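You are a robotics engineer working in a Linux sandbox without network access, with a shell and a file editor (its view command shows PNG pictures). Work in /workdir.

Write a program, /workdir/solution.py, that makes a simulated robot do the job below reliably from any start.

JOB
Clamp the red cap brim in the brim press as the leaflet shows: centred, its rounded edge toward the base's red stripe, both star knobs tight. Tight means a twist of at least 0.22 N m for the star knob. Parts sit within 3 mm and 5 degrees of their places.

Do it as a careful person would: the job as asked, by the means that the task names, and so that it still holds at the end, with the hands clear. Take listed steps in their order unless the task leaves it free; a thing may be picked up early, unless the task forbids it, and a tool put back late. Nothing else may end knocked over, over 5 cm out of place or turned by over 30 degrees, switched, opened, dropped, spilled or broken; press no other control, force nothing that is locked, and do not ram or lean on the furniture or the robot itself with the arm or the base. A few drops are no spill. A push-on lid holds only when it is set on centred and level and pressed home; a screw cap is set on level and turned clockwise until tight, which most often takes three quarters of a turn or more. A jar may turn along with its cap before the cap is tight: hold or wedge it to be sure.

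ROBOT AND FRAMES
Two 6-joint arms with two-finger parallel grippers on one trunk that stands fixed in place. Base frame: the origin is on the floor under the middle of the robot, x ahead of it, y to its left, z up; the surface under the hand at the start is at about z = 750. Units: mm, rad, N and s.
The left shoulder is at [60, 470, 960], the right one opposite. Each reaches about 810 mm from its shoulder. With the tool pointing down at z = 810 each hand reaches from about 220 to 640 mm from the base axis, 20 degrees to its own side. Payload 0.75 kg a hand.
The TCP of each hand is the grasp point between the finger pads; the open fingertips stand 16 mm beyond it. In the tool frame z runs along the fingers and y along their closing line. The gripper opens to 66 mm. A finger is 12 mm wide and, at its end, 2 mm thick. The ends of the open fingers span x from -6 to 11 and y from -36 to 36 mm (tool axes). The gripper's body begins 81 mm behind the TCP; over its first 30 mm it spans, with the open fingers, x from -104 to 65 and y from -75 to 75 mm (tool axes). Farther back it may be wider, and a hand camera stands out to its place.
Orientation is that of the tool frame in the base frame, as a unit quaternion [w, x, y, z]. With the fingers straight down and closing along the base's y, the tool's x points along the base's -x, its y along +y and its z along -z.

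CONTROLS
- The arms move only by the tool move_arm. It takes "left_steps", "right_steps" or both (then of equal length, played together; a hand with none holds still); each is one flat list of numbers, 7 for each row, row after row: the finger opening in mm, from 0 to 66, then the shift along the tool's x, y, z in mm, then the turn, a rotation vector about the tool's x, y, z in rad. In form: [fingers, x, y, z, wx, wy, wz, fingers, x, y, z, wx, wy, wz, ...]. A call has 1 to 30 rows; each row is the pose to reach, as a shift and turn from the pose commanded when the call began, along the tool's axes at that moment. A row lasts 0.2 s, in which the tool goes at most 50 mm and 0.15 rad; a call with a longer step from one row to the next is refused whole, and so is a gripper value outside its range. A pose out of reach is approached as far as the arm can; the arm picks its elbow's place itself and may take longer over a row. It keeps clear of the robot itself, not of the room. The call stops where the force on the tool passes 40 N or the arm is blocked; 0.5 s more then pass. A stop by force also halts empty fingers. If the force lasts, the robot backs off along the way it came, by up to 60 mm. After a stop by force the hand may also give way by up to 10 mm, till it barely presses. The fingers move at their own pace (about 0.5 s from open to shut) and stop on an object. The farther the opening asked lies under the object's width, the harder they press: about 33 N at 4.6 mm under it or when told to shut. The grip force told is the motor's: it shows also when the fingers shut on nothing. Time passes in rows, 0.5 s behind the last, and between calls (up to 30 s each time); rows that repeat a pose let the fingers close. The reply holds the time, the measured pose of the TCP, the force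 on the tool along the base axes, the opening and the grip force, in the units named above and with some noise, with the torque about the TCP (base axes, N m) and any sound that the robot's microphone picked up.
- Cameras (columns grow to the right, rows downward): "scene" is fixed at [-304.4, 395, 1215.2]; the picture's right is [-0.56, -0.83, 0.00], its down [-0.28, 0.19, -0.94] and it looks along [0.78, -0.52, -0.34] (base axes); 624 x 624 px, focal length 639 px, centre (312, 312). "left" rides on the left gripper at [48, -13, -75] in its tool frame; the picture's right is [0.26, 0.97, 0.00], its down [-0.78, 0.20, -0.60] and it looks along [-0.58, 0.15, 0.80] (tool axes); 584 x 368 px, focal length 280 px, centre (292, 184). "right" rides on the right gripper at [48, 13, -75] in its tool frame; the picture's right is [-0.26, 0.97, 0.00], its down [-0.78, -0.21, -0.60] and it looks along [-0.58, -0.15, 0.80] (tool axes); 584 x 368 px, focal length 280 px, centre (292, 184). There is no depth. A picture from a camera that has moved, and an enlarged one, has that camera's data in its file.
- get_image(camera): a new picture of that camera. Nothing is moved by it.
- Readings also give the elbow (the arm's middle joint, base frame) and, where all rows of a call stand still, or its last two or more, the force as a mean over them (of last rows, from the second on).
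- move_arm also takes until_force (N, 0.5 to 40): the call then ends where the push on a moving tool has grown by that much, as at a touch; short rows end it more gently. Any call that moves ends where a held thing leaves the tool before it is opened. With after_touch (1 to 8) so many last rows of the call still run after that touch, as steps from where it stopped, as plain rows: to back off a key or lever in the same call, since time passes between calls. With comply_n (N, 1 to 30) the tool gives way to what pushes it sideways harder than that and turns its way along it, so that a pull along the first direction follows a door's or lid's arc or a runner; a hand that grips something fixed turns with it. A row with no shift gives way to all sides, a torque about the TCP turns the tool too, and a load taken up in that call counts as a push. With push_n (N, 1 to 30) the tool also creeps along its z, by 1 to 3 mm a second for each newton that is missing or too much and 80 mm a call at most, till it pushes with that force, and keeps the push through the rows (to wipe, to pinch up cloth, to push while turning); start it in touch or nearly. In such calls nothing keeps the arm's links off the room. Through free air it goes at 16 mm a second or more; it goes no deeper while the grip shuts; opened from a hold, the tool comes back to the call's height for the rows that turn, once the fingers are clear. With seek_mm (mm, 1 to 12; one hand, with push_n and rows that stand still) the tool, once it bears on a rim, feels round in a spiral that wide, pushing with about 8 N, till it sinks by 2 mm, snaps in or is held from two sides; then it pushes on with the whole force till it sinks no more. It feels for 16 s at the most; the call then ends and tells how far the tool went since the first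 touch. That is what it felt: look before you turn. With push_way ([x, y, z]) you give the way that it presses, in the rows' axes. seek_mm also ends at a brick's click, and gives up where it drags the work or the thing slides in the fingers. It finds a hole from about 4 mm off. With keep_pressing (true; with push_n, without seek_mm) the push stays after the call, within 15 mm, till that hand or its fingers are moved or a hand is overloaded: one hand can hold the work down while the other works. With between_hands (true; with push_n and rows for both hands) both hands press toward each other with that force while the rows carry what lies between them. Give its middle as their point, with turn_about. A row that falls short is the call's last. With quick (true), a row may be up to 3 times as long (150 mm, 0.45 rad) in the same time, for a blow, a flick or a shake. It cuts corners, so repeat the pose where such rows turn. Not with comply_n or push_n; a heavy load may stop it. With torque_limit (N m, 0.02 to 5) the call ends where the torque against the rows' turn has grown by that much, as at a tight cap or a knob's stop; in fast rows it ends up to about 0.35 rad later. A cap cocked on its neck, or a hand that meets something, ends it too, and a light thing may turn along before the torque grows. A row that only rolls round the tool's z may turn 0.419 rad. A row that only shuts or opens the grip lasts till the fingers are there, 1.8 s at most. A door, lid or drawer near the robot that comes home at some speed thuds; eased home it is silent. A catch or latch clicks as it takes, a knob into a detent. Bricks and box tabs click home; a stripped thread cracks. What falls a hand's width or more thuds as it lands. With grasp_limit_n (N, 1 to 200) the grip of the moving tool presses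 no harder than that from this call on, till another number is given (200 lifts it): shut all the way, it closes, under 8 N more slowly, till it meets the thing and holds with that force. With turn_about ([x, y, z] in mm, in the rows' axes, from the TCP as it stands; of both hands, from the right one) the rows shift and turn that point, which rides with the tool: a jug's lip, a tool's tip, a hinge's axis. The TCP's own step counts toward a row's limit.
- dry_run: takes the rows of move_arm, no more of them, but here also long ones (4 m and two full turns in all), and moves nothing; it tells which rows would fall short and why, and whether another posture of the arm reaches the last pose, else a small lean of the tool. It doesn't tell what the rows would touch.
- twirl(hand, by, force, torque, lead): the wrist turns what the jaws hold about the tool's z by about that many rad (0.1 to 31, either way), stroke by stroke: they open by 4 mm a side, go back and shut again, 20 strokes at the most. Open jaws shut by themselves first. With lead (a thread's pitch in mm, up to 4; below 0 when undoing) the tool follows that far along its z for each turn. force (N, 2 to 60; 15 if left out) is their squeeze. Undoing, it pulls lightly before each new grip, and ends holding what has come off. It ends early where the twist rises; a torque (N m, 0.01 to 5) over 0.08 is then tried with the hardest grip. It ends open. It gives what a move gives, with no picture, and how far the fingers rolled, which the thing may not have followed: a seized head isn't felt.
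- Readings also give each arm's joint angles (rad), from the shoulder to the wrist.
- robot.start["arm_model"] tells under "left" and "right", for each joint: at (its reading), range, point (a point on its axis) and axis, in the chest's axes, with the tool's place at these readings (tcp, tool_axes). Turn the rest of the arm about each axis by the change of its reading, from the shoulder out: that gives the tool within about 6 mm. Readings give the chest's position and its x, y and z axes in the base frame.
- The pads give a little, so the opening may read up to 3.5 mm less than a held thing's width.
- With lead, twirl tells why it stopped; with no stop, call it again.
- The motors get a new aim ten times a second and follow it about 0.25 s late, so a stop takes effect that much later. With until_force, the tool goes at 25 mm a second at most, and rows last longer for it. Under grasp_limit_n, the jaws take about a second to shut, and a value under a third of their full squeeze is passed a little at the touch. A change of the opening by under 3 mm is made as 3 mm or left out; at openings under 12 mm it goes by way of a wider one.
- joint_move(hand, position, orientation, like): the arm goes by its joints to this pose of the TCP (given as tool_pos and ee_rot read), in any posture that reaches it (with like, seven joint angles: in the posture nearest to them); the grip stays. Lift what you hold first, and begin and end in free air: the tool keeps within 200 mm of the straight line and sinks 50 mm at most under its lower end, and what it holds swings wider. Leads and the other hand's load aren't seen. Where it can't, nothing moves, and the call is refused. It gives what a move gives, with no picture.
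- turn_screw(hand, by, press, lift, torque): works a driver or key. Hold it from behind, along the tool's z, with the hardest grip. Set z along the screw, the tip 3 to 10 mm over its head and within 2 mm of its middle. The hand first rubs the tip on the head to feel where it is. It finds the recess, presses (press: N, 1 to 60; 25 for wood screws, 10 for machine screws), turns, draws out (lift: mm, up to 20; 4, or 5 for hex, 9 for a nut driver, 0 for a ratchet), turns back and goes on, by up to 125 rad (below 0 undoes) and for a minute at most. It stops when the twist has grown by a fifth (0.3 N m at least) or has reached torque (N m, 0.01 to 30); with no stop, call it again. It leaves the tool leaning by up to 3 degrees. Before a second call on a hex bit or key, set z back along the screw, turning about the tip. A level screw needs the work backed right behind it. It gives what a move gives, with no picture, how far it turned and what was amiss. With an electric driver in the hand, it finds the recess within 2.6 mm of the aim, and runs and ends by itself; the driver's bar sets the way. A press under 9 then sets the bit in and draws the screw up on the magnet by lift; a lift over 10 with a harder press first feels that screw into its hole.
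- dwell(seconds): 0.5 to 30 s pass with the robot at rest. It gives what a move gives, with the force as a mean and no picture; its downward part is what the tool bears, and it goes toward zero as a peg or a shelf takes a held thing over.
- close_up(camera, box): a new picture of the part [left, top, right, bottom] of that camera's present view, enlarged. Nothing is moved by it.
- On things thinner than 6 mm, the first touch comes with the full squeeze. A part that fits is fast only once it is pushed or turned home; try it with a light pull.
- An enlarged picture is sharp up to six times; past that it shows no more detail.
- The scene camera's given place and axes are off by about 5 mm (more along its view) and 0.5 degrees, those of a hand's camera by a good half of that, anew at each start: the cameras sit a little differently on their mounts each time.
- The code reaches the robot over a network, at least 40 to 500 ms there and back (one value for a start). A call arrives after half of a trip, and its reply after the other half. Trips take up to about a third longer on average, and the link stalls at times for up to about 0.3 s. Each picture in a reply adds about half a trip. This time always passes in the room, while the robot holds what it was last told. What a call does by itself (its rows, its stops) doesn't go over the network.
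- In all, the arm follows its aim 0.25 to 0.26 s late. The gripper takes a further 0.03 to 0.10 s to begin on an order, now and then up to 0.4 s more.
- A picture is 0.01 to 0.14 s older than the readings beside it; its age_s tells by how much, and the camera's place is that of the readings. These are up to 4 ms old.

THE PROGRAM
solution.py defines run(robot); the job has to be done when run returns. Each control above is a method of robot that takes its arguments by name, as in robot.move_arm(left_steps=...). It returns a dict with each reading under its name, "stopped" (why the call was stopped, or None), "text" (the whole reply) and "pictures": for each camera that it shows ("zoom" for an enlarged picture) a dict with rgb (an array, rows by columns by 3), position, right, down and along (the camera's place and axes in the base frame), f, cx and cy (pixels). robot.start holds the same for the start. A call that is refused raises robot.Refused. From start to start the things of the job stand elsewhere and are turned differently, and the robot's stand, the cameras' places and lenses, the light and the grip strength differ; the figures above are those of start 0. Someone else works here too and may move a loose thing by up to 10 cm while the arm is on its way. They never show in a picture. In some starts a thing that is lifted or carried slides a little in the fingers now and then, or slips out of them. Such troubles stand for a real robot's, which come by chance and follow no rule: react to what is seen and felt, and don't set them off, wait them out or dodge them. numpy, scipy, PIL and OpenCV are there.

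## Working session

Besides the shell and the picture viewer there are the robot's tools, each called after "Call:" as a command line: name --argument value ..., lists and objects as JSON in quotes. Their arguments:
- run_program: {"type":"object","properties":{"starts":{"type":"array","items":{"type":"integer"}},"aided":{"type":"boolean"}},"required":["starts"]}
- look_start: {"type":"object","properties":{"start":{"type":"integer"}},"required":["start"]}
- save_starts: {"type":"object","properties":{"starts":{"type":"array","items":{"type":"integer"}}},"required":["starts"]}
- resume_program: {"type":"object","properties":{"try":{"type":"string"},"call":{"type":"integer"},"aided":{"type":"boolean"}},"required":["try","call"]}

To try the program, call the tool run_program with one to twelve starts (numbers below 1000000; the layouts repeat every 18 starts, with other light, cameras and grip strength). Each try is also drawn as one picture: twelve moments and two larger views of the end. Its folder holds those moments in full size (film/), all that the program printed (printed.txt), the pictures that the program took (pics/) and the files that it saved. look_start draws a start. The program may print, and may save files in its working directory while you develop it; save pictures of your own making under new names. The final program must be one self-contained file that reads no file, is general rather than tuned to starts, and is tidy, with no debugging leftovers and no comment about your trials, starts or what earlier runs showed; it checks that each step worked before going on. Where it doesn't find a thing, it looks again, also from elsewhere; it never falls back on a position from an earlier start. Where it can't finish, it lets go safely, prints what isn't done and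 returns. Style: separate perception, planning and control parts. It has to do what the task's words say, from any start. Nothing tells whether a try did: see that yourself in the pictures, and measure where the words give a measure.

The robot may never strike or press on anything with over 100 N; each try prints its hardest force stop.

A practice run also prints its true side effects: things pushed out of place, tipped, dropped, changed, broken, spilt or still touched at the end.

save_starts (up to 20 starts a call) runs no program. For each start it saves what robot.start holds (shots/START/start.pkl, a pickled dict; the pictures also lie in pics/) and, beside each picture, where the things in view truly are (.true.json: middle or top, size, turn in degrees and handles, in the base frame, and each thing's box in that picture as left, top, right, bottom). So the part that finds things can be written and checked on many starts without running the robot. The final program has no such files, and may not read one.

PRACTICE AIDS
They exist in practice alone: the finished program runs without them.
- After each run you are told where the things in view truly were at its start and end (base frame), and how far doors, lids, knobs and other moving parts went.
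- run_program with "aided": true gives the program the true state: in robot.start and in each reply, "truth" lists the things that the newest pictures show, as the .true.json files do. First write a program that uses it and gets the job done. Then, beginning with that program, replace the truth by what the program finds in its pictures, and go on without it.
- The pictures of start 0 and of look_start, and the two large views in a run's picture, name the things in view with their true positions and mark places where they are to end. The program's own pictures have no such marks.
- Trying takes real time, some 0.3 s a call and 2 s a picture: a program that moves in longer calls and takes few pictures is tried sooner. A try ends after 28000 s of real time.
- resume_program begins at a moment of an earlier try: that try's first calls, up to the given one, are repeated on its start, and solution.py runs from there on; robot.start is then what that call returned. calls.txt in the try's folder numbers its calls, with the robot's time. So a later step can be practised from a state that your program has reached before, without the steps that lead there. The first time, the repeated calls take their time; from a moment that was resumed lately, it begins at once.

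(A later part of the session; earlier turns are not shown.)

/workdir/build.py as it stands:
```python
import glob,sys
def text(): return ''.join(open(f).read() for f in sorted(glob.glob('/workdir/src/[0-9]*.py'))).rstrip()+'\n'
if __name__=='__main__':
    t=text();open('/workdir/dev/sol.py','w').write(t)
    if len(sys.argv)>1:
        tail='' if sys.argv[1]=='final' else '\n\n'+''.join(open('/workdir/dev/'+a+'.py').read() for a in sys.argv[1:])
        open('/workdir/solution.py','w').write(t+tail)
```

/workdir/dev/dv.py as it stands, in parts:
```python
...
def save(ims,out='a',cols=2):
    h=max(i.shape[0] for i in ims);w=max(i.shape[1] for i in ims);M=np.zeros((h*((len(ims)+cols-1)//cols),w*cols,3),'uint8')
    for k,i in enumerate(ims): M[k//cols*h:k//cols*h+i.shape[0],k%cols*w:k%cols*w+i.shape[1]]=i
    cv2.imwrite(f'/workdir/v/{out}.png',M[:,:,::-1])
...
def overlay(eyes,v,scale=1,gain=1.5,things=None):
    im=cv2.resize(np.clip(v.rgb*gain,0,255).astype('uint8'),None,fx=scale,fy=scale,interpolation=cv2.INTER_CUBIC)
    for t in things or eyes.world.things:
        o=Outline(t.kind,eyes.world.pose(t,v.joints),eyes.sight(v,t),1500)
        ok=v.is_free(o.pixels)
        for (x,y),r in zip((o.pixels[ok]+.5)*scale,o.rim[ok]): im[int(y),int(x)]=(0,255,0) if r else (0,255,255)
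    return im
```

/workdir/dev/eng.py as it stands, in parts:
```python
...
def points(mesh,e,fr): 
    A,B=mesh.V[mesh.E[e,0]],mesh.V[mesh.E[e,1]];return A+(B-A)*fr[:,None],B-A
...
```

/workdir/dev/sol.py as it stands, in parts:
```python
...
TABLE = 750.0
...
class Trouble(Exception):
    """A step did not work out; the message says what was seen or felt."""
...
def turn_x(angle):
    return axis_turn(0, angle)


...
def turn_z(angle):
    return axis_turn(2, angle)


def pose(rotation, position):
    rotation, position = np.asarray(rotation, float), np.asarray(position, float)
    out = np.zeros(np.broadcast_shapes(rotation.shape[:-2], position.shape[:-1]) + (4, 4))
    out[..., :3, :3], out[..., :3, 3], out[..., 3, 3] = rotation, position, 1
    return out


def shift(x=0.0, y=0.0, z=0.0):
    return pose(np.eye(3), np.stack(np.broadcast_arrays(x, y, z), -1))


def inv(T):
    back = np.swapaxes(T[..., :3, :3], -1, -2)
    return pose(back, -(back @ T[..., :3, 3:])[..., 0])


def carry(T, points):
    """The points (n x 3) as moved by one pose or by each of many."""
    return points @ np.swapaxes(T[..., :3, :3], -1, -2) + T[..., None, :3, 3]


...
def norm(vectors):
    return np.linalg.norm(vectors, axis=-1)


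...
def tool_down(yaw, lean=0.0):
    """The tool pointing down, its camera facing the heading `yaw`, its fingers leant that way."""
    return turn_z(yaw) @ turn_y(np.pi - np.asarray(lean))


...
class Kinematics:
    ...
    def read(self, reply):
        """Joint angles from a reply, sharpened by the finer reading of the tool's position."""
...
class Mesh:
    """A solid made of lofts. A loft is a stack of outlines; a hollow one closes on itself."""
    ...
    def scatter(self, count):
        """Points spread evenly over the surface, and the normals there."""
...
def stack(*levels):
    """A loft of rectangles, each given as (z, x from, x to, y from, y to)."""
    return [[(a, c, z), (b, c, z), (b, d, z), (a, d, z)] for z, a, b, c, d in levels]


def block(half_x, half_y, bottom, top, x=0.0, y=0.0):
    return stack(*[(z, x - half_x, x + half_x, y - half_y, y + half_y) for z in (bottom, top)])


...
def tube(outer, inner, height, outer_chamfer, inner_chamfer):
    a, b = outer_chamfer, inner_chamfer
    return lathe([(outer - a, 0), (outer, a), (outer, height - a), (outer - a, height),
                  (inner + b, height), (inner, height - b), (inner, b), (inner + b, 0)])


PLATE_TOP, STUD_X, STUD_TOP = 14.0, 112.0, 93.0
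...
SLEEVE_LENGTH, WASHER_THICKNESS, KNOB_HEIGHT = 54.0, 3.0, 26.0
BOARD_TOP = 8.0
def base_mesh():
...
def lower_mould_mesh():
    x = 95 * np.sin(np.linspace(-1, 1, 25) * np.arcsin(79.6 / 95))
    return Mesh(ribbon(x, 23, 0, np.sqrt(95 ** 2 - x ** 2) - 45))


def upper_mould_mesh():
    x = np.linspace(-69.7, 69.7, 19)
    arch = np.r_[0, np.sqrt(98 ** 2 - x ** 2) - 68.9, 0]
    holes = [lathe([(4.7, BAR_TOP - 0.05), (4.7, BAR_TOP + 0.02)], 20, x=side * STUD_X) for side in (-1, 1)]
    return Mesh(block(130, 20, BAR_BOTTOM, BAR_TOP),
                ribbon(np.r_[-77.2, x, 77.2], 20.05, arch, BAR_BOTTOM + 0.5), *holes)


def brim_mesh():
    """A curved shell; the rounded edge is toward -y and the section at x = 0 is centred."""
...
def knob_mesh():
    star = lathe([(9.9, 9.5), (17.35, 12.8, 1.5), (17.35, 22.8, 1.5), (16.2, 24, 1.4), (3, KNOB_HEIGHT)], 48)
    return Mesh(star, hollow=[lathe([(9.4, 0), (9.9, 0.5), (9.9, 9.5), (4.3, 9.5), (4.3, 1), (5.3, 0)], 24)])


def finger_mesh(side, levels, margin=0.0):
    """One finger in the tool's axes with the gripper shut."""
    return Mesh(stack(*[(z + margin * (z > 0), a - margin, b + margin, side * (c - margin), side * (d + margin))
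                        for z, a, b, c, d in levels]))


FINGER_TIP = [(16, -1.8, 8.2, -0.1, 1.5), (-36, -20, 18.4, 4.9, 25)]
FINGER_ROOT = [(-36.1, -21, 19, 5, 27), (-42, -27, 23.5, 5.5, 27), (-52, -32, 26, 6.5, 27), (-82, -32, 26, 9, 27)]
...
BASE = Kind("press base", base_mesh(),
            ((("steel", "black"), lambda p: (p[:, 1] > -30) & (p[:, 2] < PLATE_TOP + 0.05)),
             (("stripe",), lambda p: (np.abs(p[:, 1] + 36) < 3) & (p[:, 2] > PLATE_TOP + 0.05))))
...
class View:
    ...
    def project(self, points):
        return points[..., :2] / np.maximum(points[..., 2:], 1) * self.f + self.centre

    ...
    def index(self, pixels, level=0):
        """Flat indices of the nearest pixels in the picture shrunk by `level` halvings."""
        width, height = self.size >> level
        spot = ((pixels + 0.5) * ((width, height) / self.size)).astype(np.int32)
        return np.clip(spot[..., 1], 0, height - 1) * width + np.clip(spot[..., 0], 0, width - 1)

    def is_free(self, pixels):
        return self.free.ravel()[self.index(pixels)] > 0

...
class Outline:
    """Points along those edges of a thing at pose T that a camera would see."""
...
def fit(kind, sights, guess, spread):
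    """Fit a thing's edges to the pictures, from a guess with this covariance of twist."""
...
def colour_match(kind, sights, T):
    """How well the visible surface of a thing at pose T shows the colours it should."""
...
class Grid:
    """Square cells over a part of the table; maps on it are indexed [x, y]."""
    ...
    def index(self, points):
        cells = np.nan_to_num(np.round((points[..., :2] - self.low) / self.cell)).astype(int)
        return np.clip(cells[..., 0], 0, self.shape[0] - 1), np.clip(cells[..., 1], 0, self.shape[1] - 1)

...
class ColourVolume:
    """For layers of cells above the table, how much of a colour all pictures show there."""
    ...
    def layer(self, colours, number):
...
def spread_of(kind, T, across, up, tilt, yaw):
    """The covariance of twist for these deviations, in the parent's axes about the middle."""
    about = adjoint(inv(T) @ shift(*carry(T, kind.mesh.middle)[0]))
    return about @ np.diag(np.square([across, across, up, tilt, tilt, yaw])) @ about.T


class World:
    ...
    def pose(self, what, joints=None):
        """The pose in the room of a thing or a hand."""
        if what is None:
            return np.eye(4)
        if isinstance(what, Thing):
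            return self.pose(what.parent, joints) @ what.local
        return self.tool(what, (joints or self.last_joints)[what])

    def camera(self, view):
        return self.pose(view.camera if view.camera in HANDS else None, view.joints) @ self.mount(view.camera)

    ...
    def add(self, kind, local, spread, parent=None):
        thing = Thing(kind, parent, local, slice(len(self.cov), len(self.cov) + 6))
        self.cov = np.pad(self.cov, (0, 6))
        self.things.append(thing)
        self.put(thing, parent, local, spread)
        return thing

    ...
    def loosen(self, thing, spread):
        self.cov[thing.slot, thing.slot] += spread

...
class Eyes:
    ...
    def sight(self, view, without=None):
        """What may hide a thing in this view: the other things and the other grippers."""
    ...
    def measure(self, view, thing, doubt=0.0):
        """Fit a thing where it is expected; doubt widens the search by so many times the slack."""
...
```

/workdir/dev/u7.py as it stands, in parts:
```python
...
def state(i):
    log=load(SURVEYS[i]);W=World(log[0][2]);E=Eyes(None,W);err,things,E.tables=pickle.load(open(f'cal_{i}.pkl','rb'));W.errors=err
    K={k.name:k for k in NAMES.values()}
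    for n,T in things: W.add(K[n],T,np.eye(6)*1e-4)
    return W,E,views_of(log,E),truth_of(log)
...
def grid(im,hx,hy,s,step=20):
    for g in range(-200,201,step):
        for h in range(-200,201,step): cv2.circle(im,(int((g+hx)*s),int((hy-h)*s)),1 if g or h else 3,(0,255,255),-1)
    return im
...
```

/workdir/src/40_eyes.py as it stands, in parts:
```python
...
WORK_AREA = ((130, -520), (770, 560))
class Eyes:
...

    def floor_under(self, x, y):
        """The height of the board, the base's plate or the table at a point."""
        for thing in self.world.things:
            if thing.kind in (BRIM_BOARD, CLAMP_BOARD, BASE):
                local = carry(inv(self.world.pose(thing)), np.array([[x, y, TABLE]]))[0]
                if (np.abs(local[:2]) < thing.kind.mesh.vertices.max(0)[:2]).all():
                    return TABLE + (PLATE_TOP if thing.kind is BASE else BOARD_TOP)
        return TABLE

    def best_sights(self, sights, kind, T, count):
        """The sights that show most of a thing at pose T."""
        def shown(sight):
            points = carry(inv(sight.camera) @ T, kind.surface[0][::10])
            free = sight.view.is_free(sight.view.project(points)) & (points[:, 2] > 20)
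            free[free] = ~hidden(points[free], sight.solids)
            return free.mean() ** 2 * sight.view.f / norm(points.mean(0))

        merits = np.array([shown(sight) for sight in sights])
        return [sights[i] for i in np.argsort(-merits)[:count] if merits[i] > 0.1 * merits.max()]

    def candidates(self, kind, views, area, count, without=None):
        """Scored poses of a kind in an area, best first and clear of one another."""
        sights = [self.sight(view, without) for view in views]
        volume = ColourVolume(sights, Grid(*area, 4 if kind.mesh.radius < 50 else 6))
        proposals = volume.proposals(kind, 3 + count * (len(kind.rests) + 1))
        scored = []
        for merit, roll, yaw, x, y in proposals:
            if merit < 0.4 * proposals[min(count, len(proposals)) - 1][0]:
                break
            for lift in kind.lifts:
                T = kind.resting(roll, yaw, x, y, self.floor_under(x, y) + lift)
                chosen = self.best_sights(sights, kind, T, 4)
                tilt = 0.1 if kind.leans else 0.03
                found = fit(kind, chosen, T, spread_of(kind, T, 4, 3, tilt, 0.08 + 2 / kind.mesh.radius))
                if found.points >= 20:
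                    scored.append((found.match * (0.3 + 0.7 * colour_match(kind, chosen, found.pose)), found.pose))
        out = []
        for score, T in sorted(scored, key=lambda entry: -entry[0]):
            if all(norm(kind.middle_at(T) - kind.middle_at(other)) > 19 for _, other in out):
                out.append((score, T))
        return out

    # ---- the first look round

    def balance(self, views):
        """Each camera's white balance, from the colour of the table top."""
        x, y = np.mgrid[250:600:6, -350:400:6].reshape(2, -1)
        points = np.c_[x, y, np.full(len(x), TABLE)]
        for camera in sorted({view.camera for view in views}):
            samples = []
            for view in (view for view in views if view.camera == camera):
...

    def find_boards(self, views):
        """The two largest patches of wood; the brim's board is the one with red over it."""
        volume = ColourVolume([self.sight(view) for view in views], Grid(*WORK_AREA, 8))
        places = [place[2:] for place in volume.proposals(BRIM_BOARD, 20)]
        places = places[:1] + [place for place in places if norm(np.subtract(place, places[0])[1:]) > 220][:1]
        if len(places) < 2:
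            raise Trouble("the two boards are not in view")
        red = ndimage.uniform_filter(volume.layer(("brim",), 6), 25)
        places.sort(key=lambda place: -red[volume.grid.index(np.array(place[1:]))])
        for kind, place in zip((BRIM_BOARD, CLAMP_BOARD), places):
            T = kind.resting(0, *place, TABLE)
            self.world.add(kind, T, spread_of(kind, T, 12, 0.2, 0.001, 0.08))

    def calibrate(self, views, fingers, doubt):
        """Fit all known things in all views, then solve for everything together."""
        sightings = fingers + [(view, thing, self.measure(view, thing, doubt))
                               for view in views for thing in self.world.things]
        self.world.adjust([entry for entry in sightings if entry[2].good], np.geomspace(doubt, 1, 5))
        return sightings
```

View /workdir/v/a.png

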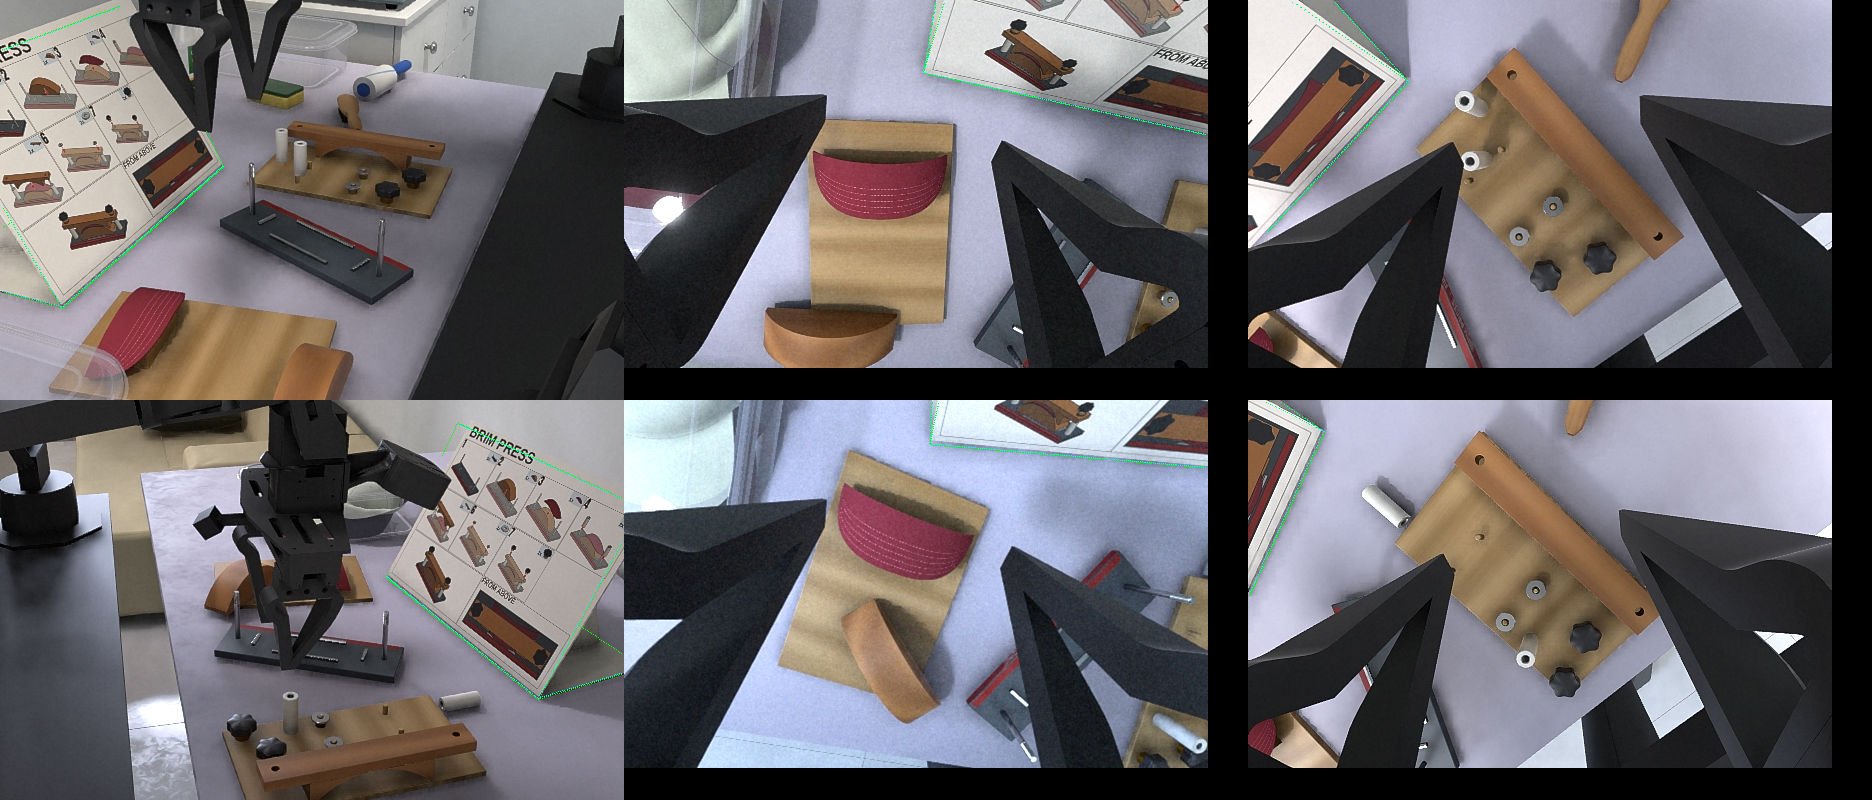

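```bash
cd /workdir/dev; cat > u9.py <<'EOF'
from u7 import *
ims=[]
for i in(2,12,13):
    W,E,V,tr=state(i);B=W.things[2];W.cov[:66,:66]*=1e-4;W.loosen(B,spread_of(BASE,B.local,1,.2,.001,.01))
    F=[(E.measure(v,B),v) for v in V[1:]];F.sort(key=lambda e:-e[0].points)
    for f,v in F[:2]:
        print(f.points,f.match)
        o=Outline(BASE,W.pose(B),E.sight(v,B),1500);ok=v.is_free(o.pixels);lo=(o.pixels[ok].min(0)-6).clip(0).astype(int);hi=o.pixels[ok].max(0).astype(int)+6
        s=3;im=overlay(E,v,s,2.2,[B])[lo[1]*s:hi[1]*s,lo[0]*s:hi[0]*s]
        if im.shape[0]>im.shape[1]: im=np.rot90(im)
        ims.append(im[:520,:900])
save(ims)
EOF
python u9.py
```

```text
528 0.8257575757575758
477 0.8259958071278826
533 0.8255159474671669
490 0.789795918367347
470 0.9212765957446809
461 0.7917570498915402
```

View /workdir/v/a.png

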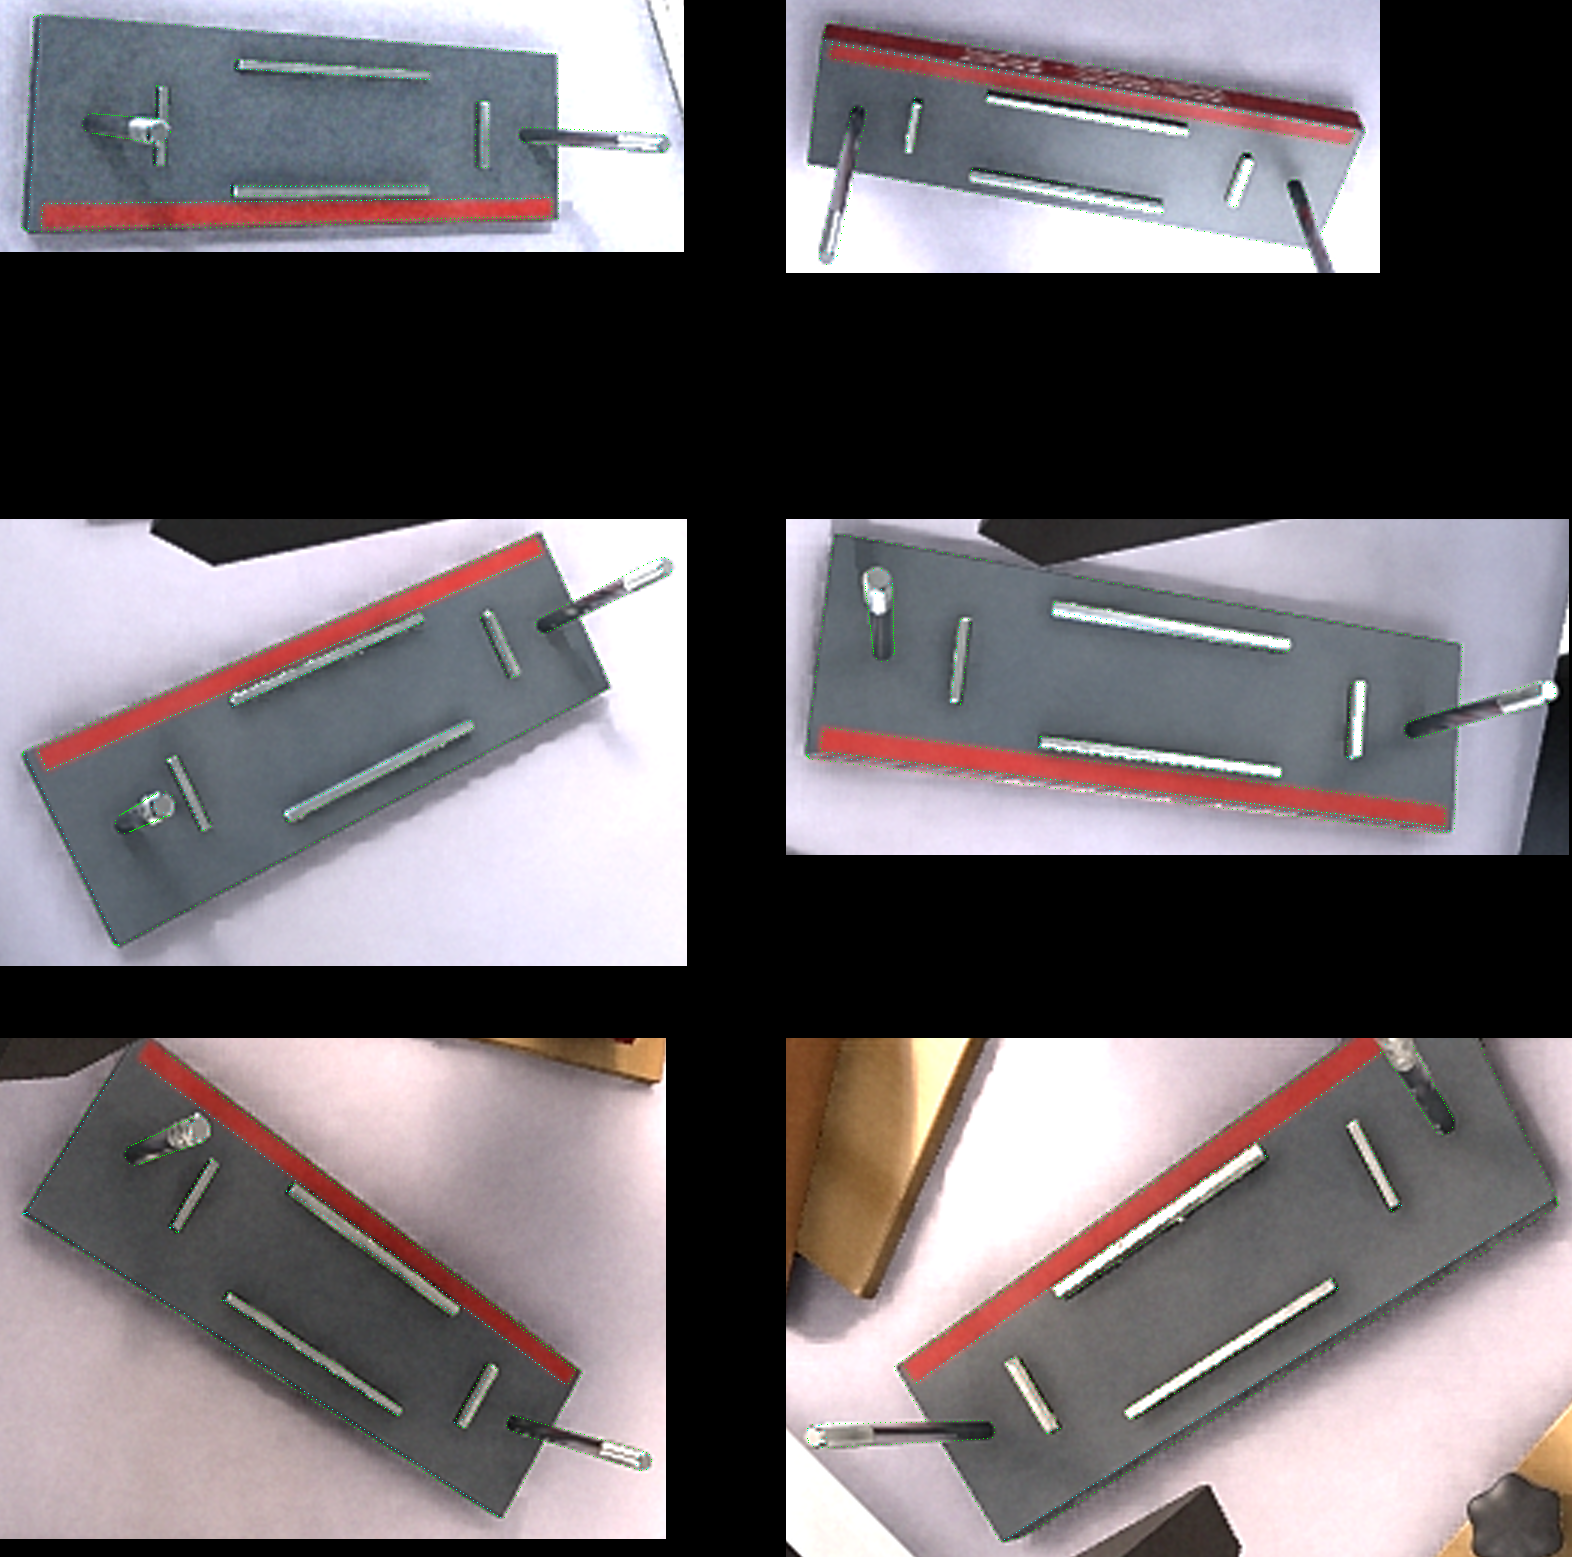

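```bash
cd /workdir && cat > src/25_kinds.py <<'EOF'

WHOLE, HALF, QUARTER = 2 * np.pi, np.pi, np.pi / 2
WIDE_OPEN = 66.0


@dataclass(eq=False)
class Grip:
    """How a kind of thing is held: across its y, at a station on its z, the tool tilted about its y."""
    width: float
    opening: float                       # of the fingers on their way to it
    force: float
    station: float
    depths: dict                         # how far beyond the TCP the station may lie: what that costs
    most_tilt: int                       # degrees
    spins: int                           # the turns about its z that make no difference
    reversible: bool = False             # upside down makes no difference either
    weight: float = 0.0
    bother: float = 3.0                  # what it costs to put it down and take it up again

    @cached_property
    def holds(self):
        """The tool's poses in the thing's axes, and the cost of each."""
        tilt, depth = np.meshgrid(np.radians(np.arange(-self.most_tilt, self.most_tilt + 1, 7.5)), list(self.depths))
        tilt, depth = tilt.ravel(), depth.ravel()
        poses = shift(z=self.station) @ tool_down(0, tilt) @ shift(-3.0 * (depth > 8), 0, -depth)
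        return poses, np.array([self.depths[value] for value in depth])


@dataclass(eq=False)
class Kind:
    """What is known of a kind of thing before it is seen."""
    name: str
    mesh: Mesh
    coats: tuple                         # (materials, the points of the surface that show them)
    rests: tuple = ((0.0, WHOLE),)       # (roll about x, the turn after which it looks the same)
    lifts: tuple = (0.0,)                # heights above a board at which holders offer it
    round: bool = False                  # turns freely about its own z
    trusted: float = -np.inf             # the mesh is exact only above this z
    leans: bool = False                  # may lie aslant over the edge of a board
    holders: tuple = ()                  # (half x, half y, top, x, y) of the posts that stand on it
    grip: Grip = None

    @cached_property
    def colours(self):
        return tuple(name for colours, _ in self.coats for name in colours)

    @cached_property
    def surface(self):
        return self.mesh.scatter(400)

    @cached_property
    def cloud(self):
        """Points about 2 mm apart on the thing and its holders."""
        meshes = [self.mesh] + [Mesh(block(a, b, 0, top, x, y)) for a, b, top, x, y in self.holders]
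        return np.vstack([mesh.scatter(int(mesh.areas.sum() / 3))[0] for mesh in meshes])

    @cached_property
    def twins(self):
        """The motions after which the thing is as good as before."""
        spins = turn_z(np.arange(self.grip.spins) * WHOLE / self.grip.spins)
        flip = shift(z=2 * self.mesh.middle[2]) @ turn_x(HALF)
        return np.vstack([spins, flip @ spins]) if self.grip.reversible else spins

    def middle_at(self, T):
        return carry(T, self.mesh.middle[None])[..., 0, :]

    def resting(self, roll, yaw, x, y, floor):
        """The pose with the middle over (x, y) and the lowest point at the height `floor`."""
        rolled = turn_x(roll) @ shift(*-self.mesh.middle)
        return shift(x, y, floor - carry(rolled, self.mesh.vertices)[:, 2].min()) @ turn_z(yaw) @ rolled


def all_over(*colours):
    return ((colours, lambda points: np.ones(len(points), bool)),)


BASE = Kind("press base", base_mesh(),
            ((("steel", "black"), lambda p: (p[:, 1] > -30) & (p[:, 2] < PLATE_TOP + 0.05)),
             (("stripe",), lambda p: (np.abs(p[:, 1] + 36) < 3) & (p[:, 2] > PLATE_TOP + 0.05))))
BRIM_BOARD = Kind("brim board", Mesh(block(130, 85, 0, BOARD_TOP)), all_over("board", "mould", "brim"),
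                  ((0, HALF),), holders=((18, 45, 50, 55, 0),))
CLAMP_BOARD = Kind("clamp board", Mesh(block(145, 85, 0, BOARD_TOP)), all_over("board", "mould"), ((0, HALF),),
                   holders=tuple((3, 3, 23, x, y) for x in (-20, 70) for y in (5, 60)))
LEAFLET = Kind("leaflet", Mesh(stack((0, -210, 210, -96, -94), (265, -210, 210, 37, 39))), all_over("white"))
LOWER = Kind("lower mould", lower_mould_mesh(), all_over("mould"), ((0, HALF), (QUARTER, WHOLE)), leans=True,
             grip=Grip(46, WIDE_OPEN, 200, 34, {0: 0}, 45, 2, weight=1.6, bother=5))
UPPER = Kind("upper mould", upper_mould_mesh(), all_over("mould"), ((0, HALF), (QUARTER, WHOLE), (HALF, HALF)),
             leans=True, grip=Grip(40, 60, 200, 36, {9: 0}, 37.5, 2, weight=1.2, bother=9))
BRIM = Kind("brim", brim_mesh(), all_over("brim"), ((0, WHOLE), (HALF, WHOLE)), lifts=(0, 11), leans=True,
            grip=Grip(58, WIDE_OPEN, 5, 36.5, {9: 0}, 45, 1, bother=7))
SLEEVE = Kind("sleeve", Mesh(hollow=[tube(10, 4.4, SLEEVE_LENGTH, 0.5, 1)]), all_over("white", "zinc"),
              ((0, 0), (QUARTER, HALF)), round=True, grip=Grip(20, 40, 200, 44, {5: 0, 11: 0.5}, 135, 24, True))
WASHER = Kind("washer", Mesh(hollow=[tube(12, 4.35, WASHER_THICKNESS, 0.5, 0.5)]), all_over("zinc", "white"),
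              ((0, 0),), lifts=(0, 10), round=True,
              grip=Grip(24, 42, 200, 1.5, {12: 0, 15: 2}, 45, 24, True, bother=7))
KNOB = Kind("star knob", knob_mesh(),
            ((("black", "steel"), lambda p: p[:, 2] > 9.6), (("brass",), lambda p: p[:, 2] < 9.4)),
            ((0, WHOLE / 6), (1.0, WHOLE), (QUARTER, WHOLE), (HALF, WHOLE / 6)),
            grip=Grip(35, 56, 200, 18, {6: 0, 11: 0.7, 15: 2}, 180, 24, bother=2))
FINGERS = {side: Kind("finger", finger_mesh(side, FINGER_TIP), all_over("black"), trusted=-28) for side in (1, -1)}
FINGER_HULLS = {side: finger_mesh(side, FINGER_TIP + FINGER_ROOT, 0.7) for side in (1, -1)}
GRIPPER_BODY = Mesh(stack((-81, -104, 65, -75, 75), (-200, -60, 40, -75, 75)))
EOF
python - <<'EOF'
s=open('src/40_eyes.py').read()
a=s.index('    def floor_under(');b=s.index('    def best_sights(')
s=s[:a]+'''    def floors_under(self, points):
        """The heights of the table, the boards and the base's plate under these points."""
        heights = np.full(len(points), TABLE)
        for thing in self.world.things:
            if thing.kind in (BRIM_BOARD, CLAMP_BOARD, BASE):
                local = carry(inv(self.world.pose(thing)), points)
                over = (np.abs(local) < thing.kind.mesh.vertices.max(0))[:, :2].all(1)
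                heights[over] = TABLE + (PLATE_TOP if thing.kind is BASE else BOARD_TOP)
        return np.unique(heights)

'''+s[b:]
a=s.index('    def candidates(');b=s.index('    # ---- the first look round')
s=s[:a]+'''    def hunches(self, kind, sights, area, count):
        """Resting poses where the colours suggest a thing of this kind, or where a holder would offer it."""
        volume = ColourVolume(sights, Grid(*area, 4 if kind.mesh.radius < 50 else 6))
        proposals = volume.proposals(kind, 3 + count * (len(kind.rests) + 1))
        for merit, roll, yaw, x, y in proposals:
            if merit > 0.4 * proposals[min(count, len(proposals)) - 1][0]:
                for floor in self.floors_under(carry(kind.resting(roll, yaw, x, y, TABLE), kind.surface[0])):
                    for lift in kind.lifts if floor == TABLE + BOARD_TOP else (0,):
                        yield kind.resting(roll, yaw, x, y, floor + lift)
        for board in (thing for thing in self.world.things if thing.kind is CLAMP_BOARD and kind is WASHER):
            for (*_, x, y), way in itertools.product(board.kind.holders, (1, -1)):
                yield self.world.pose(board) @ shift(way * x, way * y, BOARD_TOP + kind.lifts[-1])

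    def candidates(self, kind, views, area, count, without=None):
        """Scored poses of a kind in an area, best first and clear of one another and of known things."""
        sights = [self.sight(view, without) for view in views]
        scored = []
        for T in self.hunches(kind, sights, area, count):
            chosen = self.best_sights(sights, kind, T, 4)
            tilt = 0.13 if kind.leans else 0.03
            found = fit(kind, chosen, T, spread_of(kind, T, 4, 3, tilt, 0.08 + 2 / kind.mesh.radius))
            if found.points >= 20:
                scored.append((found.match * (0.3 + 0.7 * colour_match(kind, chosen, found.pose)), found.pose))
        taken = [self.world.pose(thing) for thing in self.world.things if thing.kind is kind and thing is not without]
        out = []
        for score, T in sorted(scored, key=lambda entry: -entry[0]):
            if all(norm(kind.middle_at(T) - kind.middle_at(other)) > 19 for other in taken):
                out.append((score, T))
                taken.append(T)
        return out

'''+s[b:]
a=s.index('    def find_boards(');b=s.index('    def calibrate(')
s=s[:a]+'''    def find_boards(self, views):
        """The two largest patches of wood; the brim's board is the one with red over it."""
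        sights = [self.sight(view) for view in views]
        volume = ColourVolume(sights, Grid(*WORK_AREA, 8))
        places = [np.array(place[3:]) for place in volume.proposals(BRIM_BOARD, 20)]
        places = places[:1] + [place for place in places if norm(place - places[0]) > 220][:1]
        if len(places) < 2:
            raise Trouble("the two boards are not in view")
        red = ndimage.uniform_filter(volume.layer(("brim",), 6), 25)
        places.sort(key=lambda place: -red[volume.grid.index(place)])
        for kind, place in zip((BRIM_BOARD, CLAMP_BOARD), places):
            guesses = kind.resting(0, np.arange(8) * HALF / 8, *place, TABLE)
            chosen = self.best_sights(sights, kind, guesses[0], 3)
            merits = [sum(fit(kind, [sight], T, spread_of(kind, T, 20, 8, 0.03, 0.1)).match for sight in chosen)
                      for T in guesses]
            T = guesses[np.argmax(merits)]
            self.world.add(kind, T, spread_of(kind, T, 15, 0.2, 0.001, 0.12))

'''+s[b:]
open('src/40_eyes.py','w').write(s)
EOF
python build.py; cd dev; export OMP_NUM_THREADS=1 OPENBLAS_NUM_THREADS=1 && (python u5.py 0 3 9 12 15 > o1.txt 2>&1 &  python u5.py 4 11 17 14 > o2.txt 2>&1; wait); cat o1.txt o2.txt | sort | cut -c1-420
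```

```text
18 [[4.0, 9.0], [45.0, -11.0]] pre 51/27 bri 95 low 74/44 upp 70/30 sta 86/80/23 sle 94/92/43 was 89/78/37 13+16s m0.89 []
21 [[-20.0, -8.0], [12.0, -12.0]] pre 63/22 bri 83/38 low 37/37 upp 54/38 sta 84/38/35 sle 88/82/46 was 94/88/51 11+22s m0.83 [('brim board', [-40.0, 4.0], 0, 0, 758, [750.0, 804.0]), ('lower mould', [115.0, -516.0], 89, 0, 802, [758.0, 808.0]), ('star knob', [1.0, 0.0], 55, 56, 784, [739.0, 791.0])]
22 [[-8.0, 3.0], [13.0, 7.0]] pre 52/13 bri 40 low 43/42 upp 78/37 sta 82/30/22 sle 90/86/46 was 98/96/51 10+18s m0.80 [('brim', [0.0, 4.0], 162, 0, 816, [769.0, 807.0]), ('lower mould', [60.0, -584.0], 95, 0, 801, [758.0, 808.0]), ('star knob', [5.0, -6.0], 53, 0, 780, [750.0, 776.0])]
27 [[6.0, -9.0], [-4.0, -10.0]] pre 35/19 bri 79 low 90/23 upp 47/30 sta 77/21/18 sle 63/40/37 was 95/95/25 13+16s m0.84 [('star knob', [34.0, -257.0], 0, 2, 775, [758.0, 785.0]), ('sleeve', [68.0, 111.0], 90, 0, 773, [750.0, 804.0])]
29 [[-20.0, -5.0], [-15.0, 7.0]] pre 67/21 bri 43/15 low 47/37 upp 52/30 sta 74/73/27 sle 65/40/34 was 75/71/37 10+17s m0.85 [('lower mould', [3.0, 3.0], 93, 13, 807, [750.0, 809.0]), ('sleeve', [53.0, 25.0], 90, 0, 772, [750.0, 804.0])]
30 [[8.0, -12.0], [-13.0, 9.0]] pre 60/21 bri 92 low 93/47 upp 85/37 sta 77/39/28 sle 92/85/45 was 96/94/48 10+18s m0.89 [('clamp board', [-8.0, -3.0], 0, 0, 758, [750.0, 773.0]), ('lower mould', [-7.0, -0.0], 8, 8, 810, [750.0, 816.0]), ('upper mould', [-8.0, -4.0], 0, 0, 802, [758.0, 801.0]), ('star knob', [-8.0, -3.0], 177, 0, 787, [750.0, 776.0]), ('sleeve', [-7.0, -4.0], 0, 0, 805, [750.0, 804.0]), ('washer', [-
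32 [[2.0, -11.0], [-23.0, 11.0]] pre 48/18 bri 94 low 91/35 upp 78/32 sta 84/76/28 sle 90/79/43 was 94/91/54 10+20s m0.90 [('clamp board', [-8.0, -4.0], 0, 0, 758, [750.0, 773.0]), ('press base', [-7.0, -3.0], 0, 0, 843, [750.0, 843.0]), ('upper mould', [-9.0, -4.0], 1, 0, 802, [758.0, 801.0]), ('star knob', [-9.0, -3.0], 2, 0, 776, [750.0, 776.0]), ('star knob', [-8.0, -2.0], 59, 58, 786, [739.0, 791.0]), ('sleeve',
33 [[-39.0, -32.0], [-3.0, -15.0]] pre 54/21 bri 57 low 59/38 upp 79/26 sta 91/83/25 sle 90/87/40 was 90/89/41 9+16s m0.90 []
35 [[-4.0, -1.0], [14.0, 2.0]] pre 69/27 bri 93 low 90/40 upp 87/35 sta 82/78/21 sle 96/41/37 was 95/92/47 12+17s m0.89 [('sleeve', [-307.0, -145.0], 90, 0, 763, [758.0, 812.0])]
```

```bash
cd /workdir/dev; cat > u10.py <<'EOF'
from u7 import *
def show(i,name,n=3,half=60,s=2.5):
    W,E,V,tr=state(i);out=[]
    for t in [t for t in tr if t['name']==name][n//10:n//10+1]:
        P=np.array([t['centre']])
        c=[]
        for v in V:
            p=carry(inv(W.camera(v)),P);u=v.project(p)
            if v.is_free(u)[0]: c.append((p[0,2]/v.f,u[0],v))
        for d,u,v in sorted(c,key=lambda e:e[0])[:n%10]:
            im=np.pad(overlay(E,v,2),((2*half,)*2,(2*half,)*2,(0,0)));x,y=(2*u).astype(int)
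            out.append(cv2.resize(im[y:y+4*half,x:x+4*half],(300,300)))
        print(i,t['centre'],len(c))
    return out+[np.zeros((300,300,3),'uint8')]*(n%10-len(out))
if __name__=='__main__':
    save(show(3,'lower mould',3,90)+show(4,'lower mould',3,90)+show(4,'cap brim',3,90)+show(4,'star knob',13,30)+show(9,'stop sleeve',3,40)+show(9,'stop sleeve',13,40)+show(11,'stop sleeve',3,40)+show(11,'stop sleeve',13,40)+show(17,'stop sleeve',3,40)+show(17,'stop sleeve',13,40),cols=6)
EOF
python u10.py
```

```text
3 [364.0, 341.0, 783.0] 5
4 [259.0, 390.0, 783.0] 2
4 [430.0, 365.0, 788.0] 5
4 [209.0, -117.0, 763.0] 7
9 [523.0, -172.0, 777.0] 6
9 [227.0, -166.0, 785.0] 7
11 [588.0, -39.0, 777.0] 9
11 [623.0, -79.0, 777.0] 6
17 [523.0, -147.0, 785.0] 7
17 [497.0, -100.0, 785.0] 10
```

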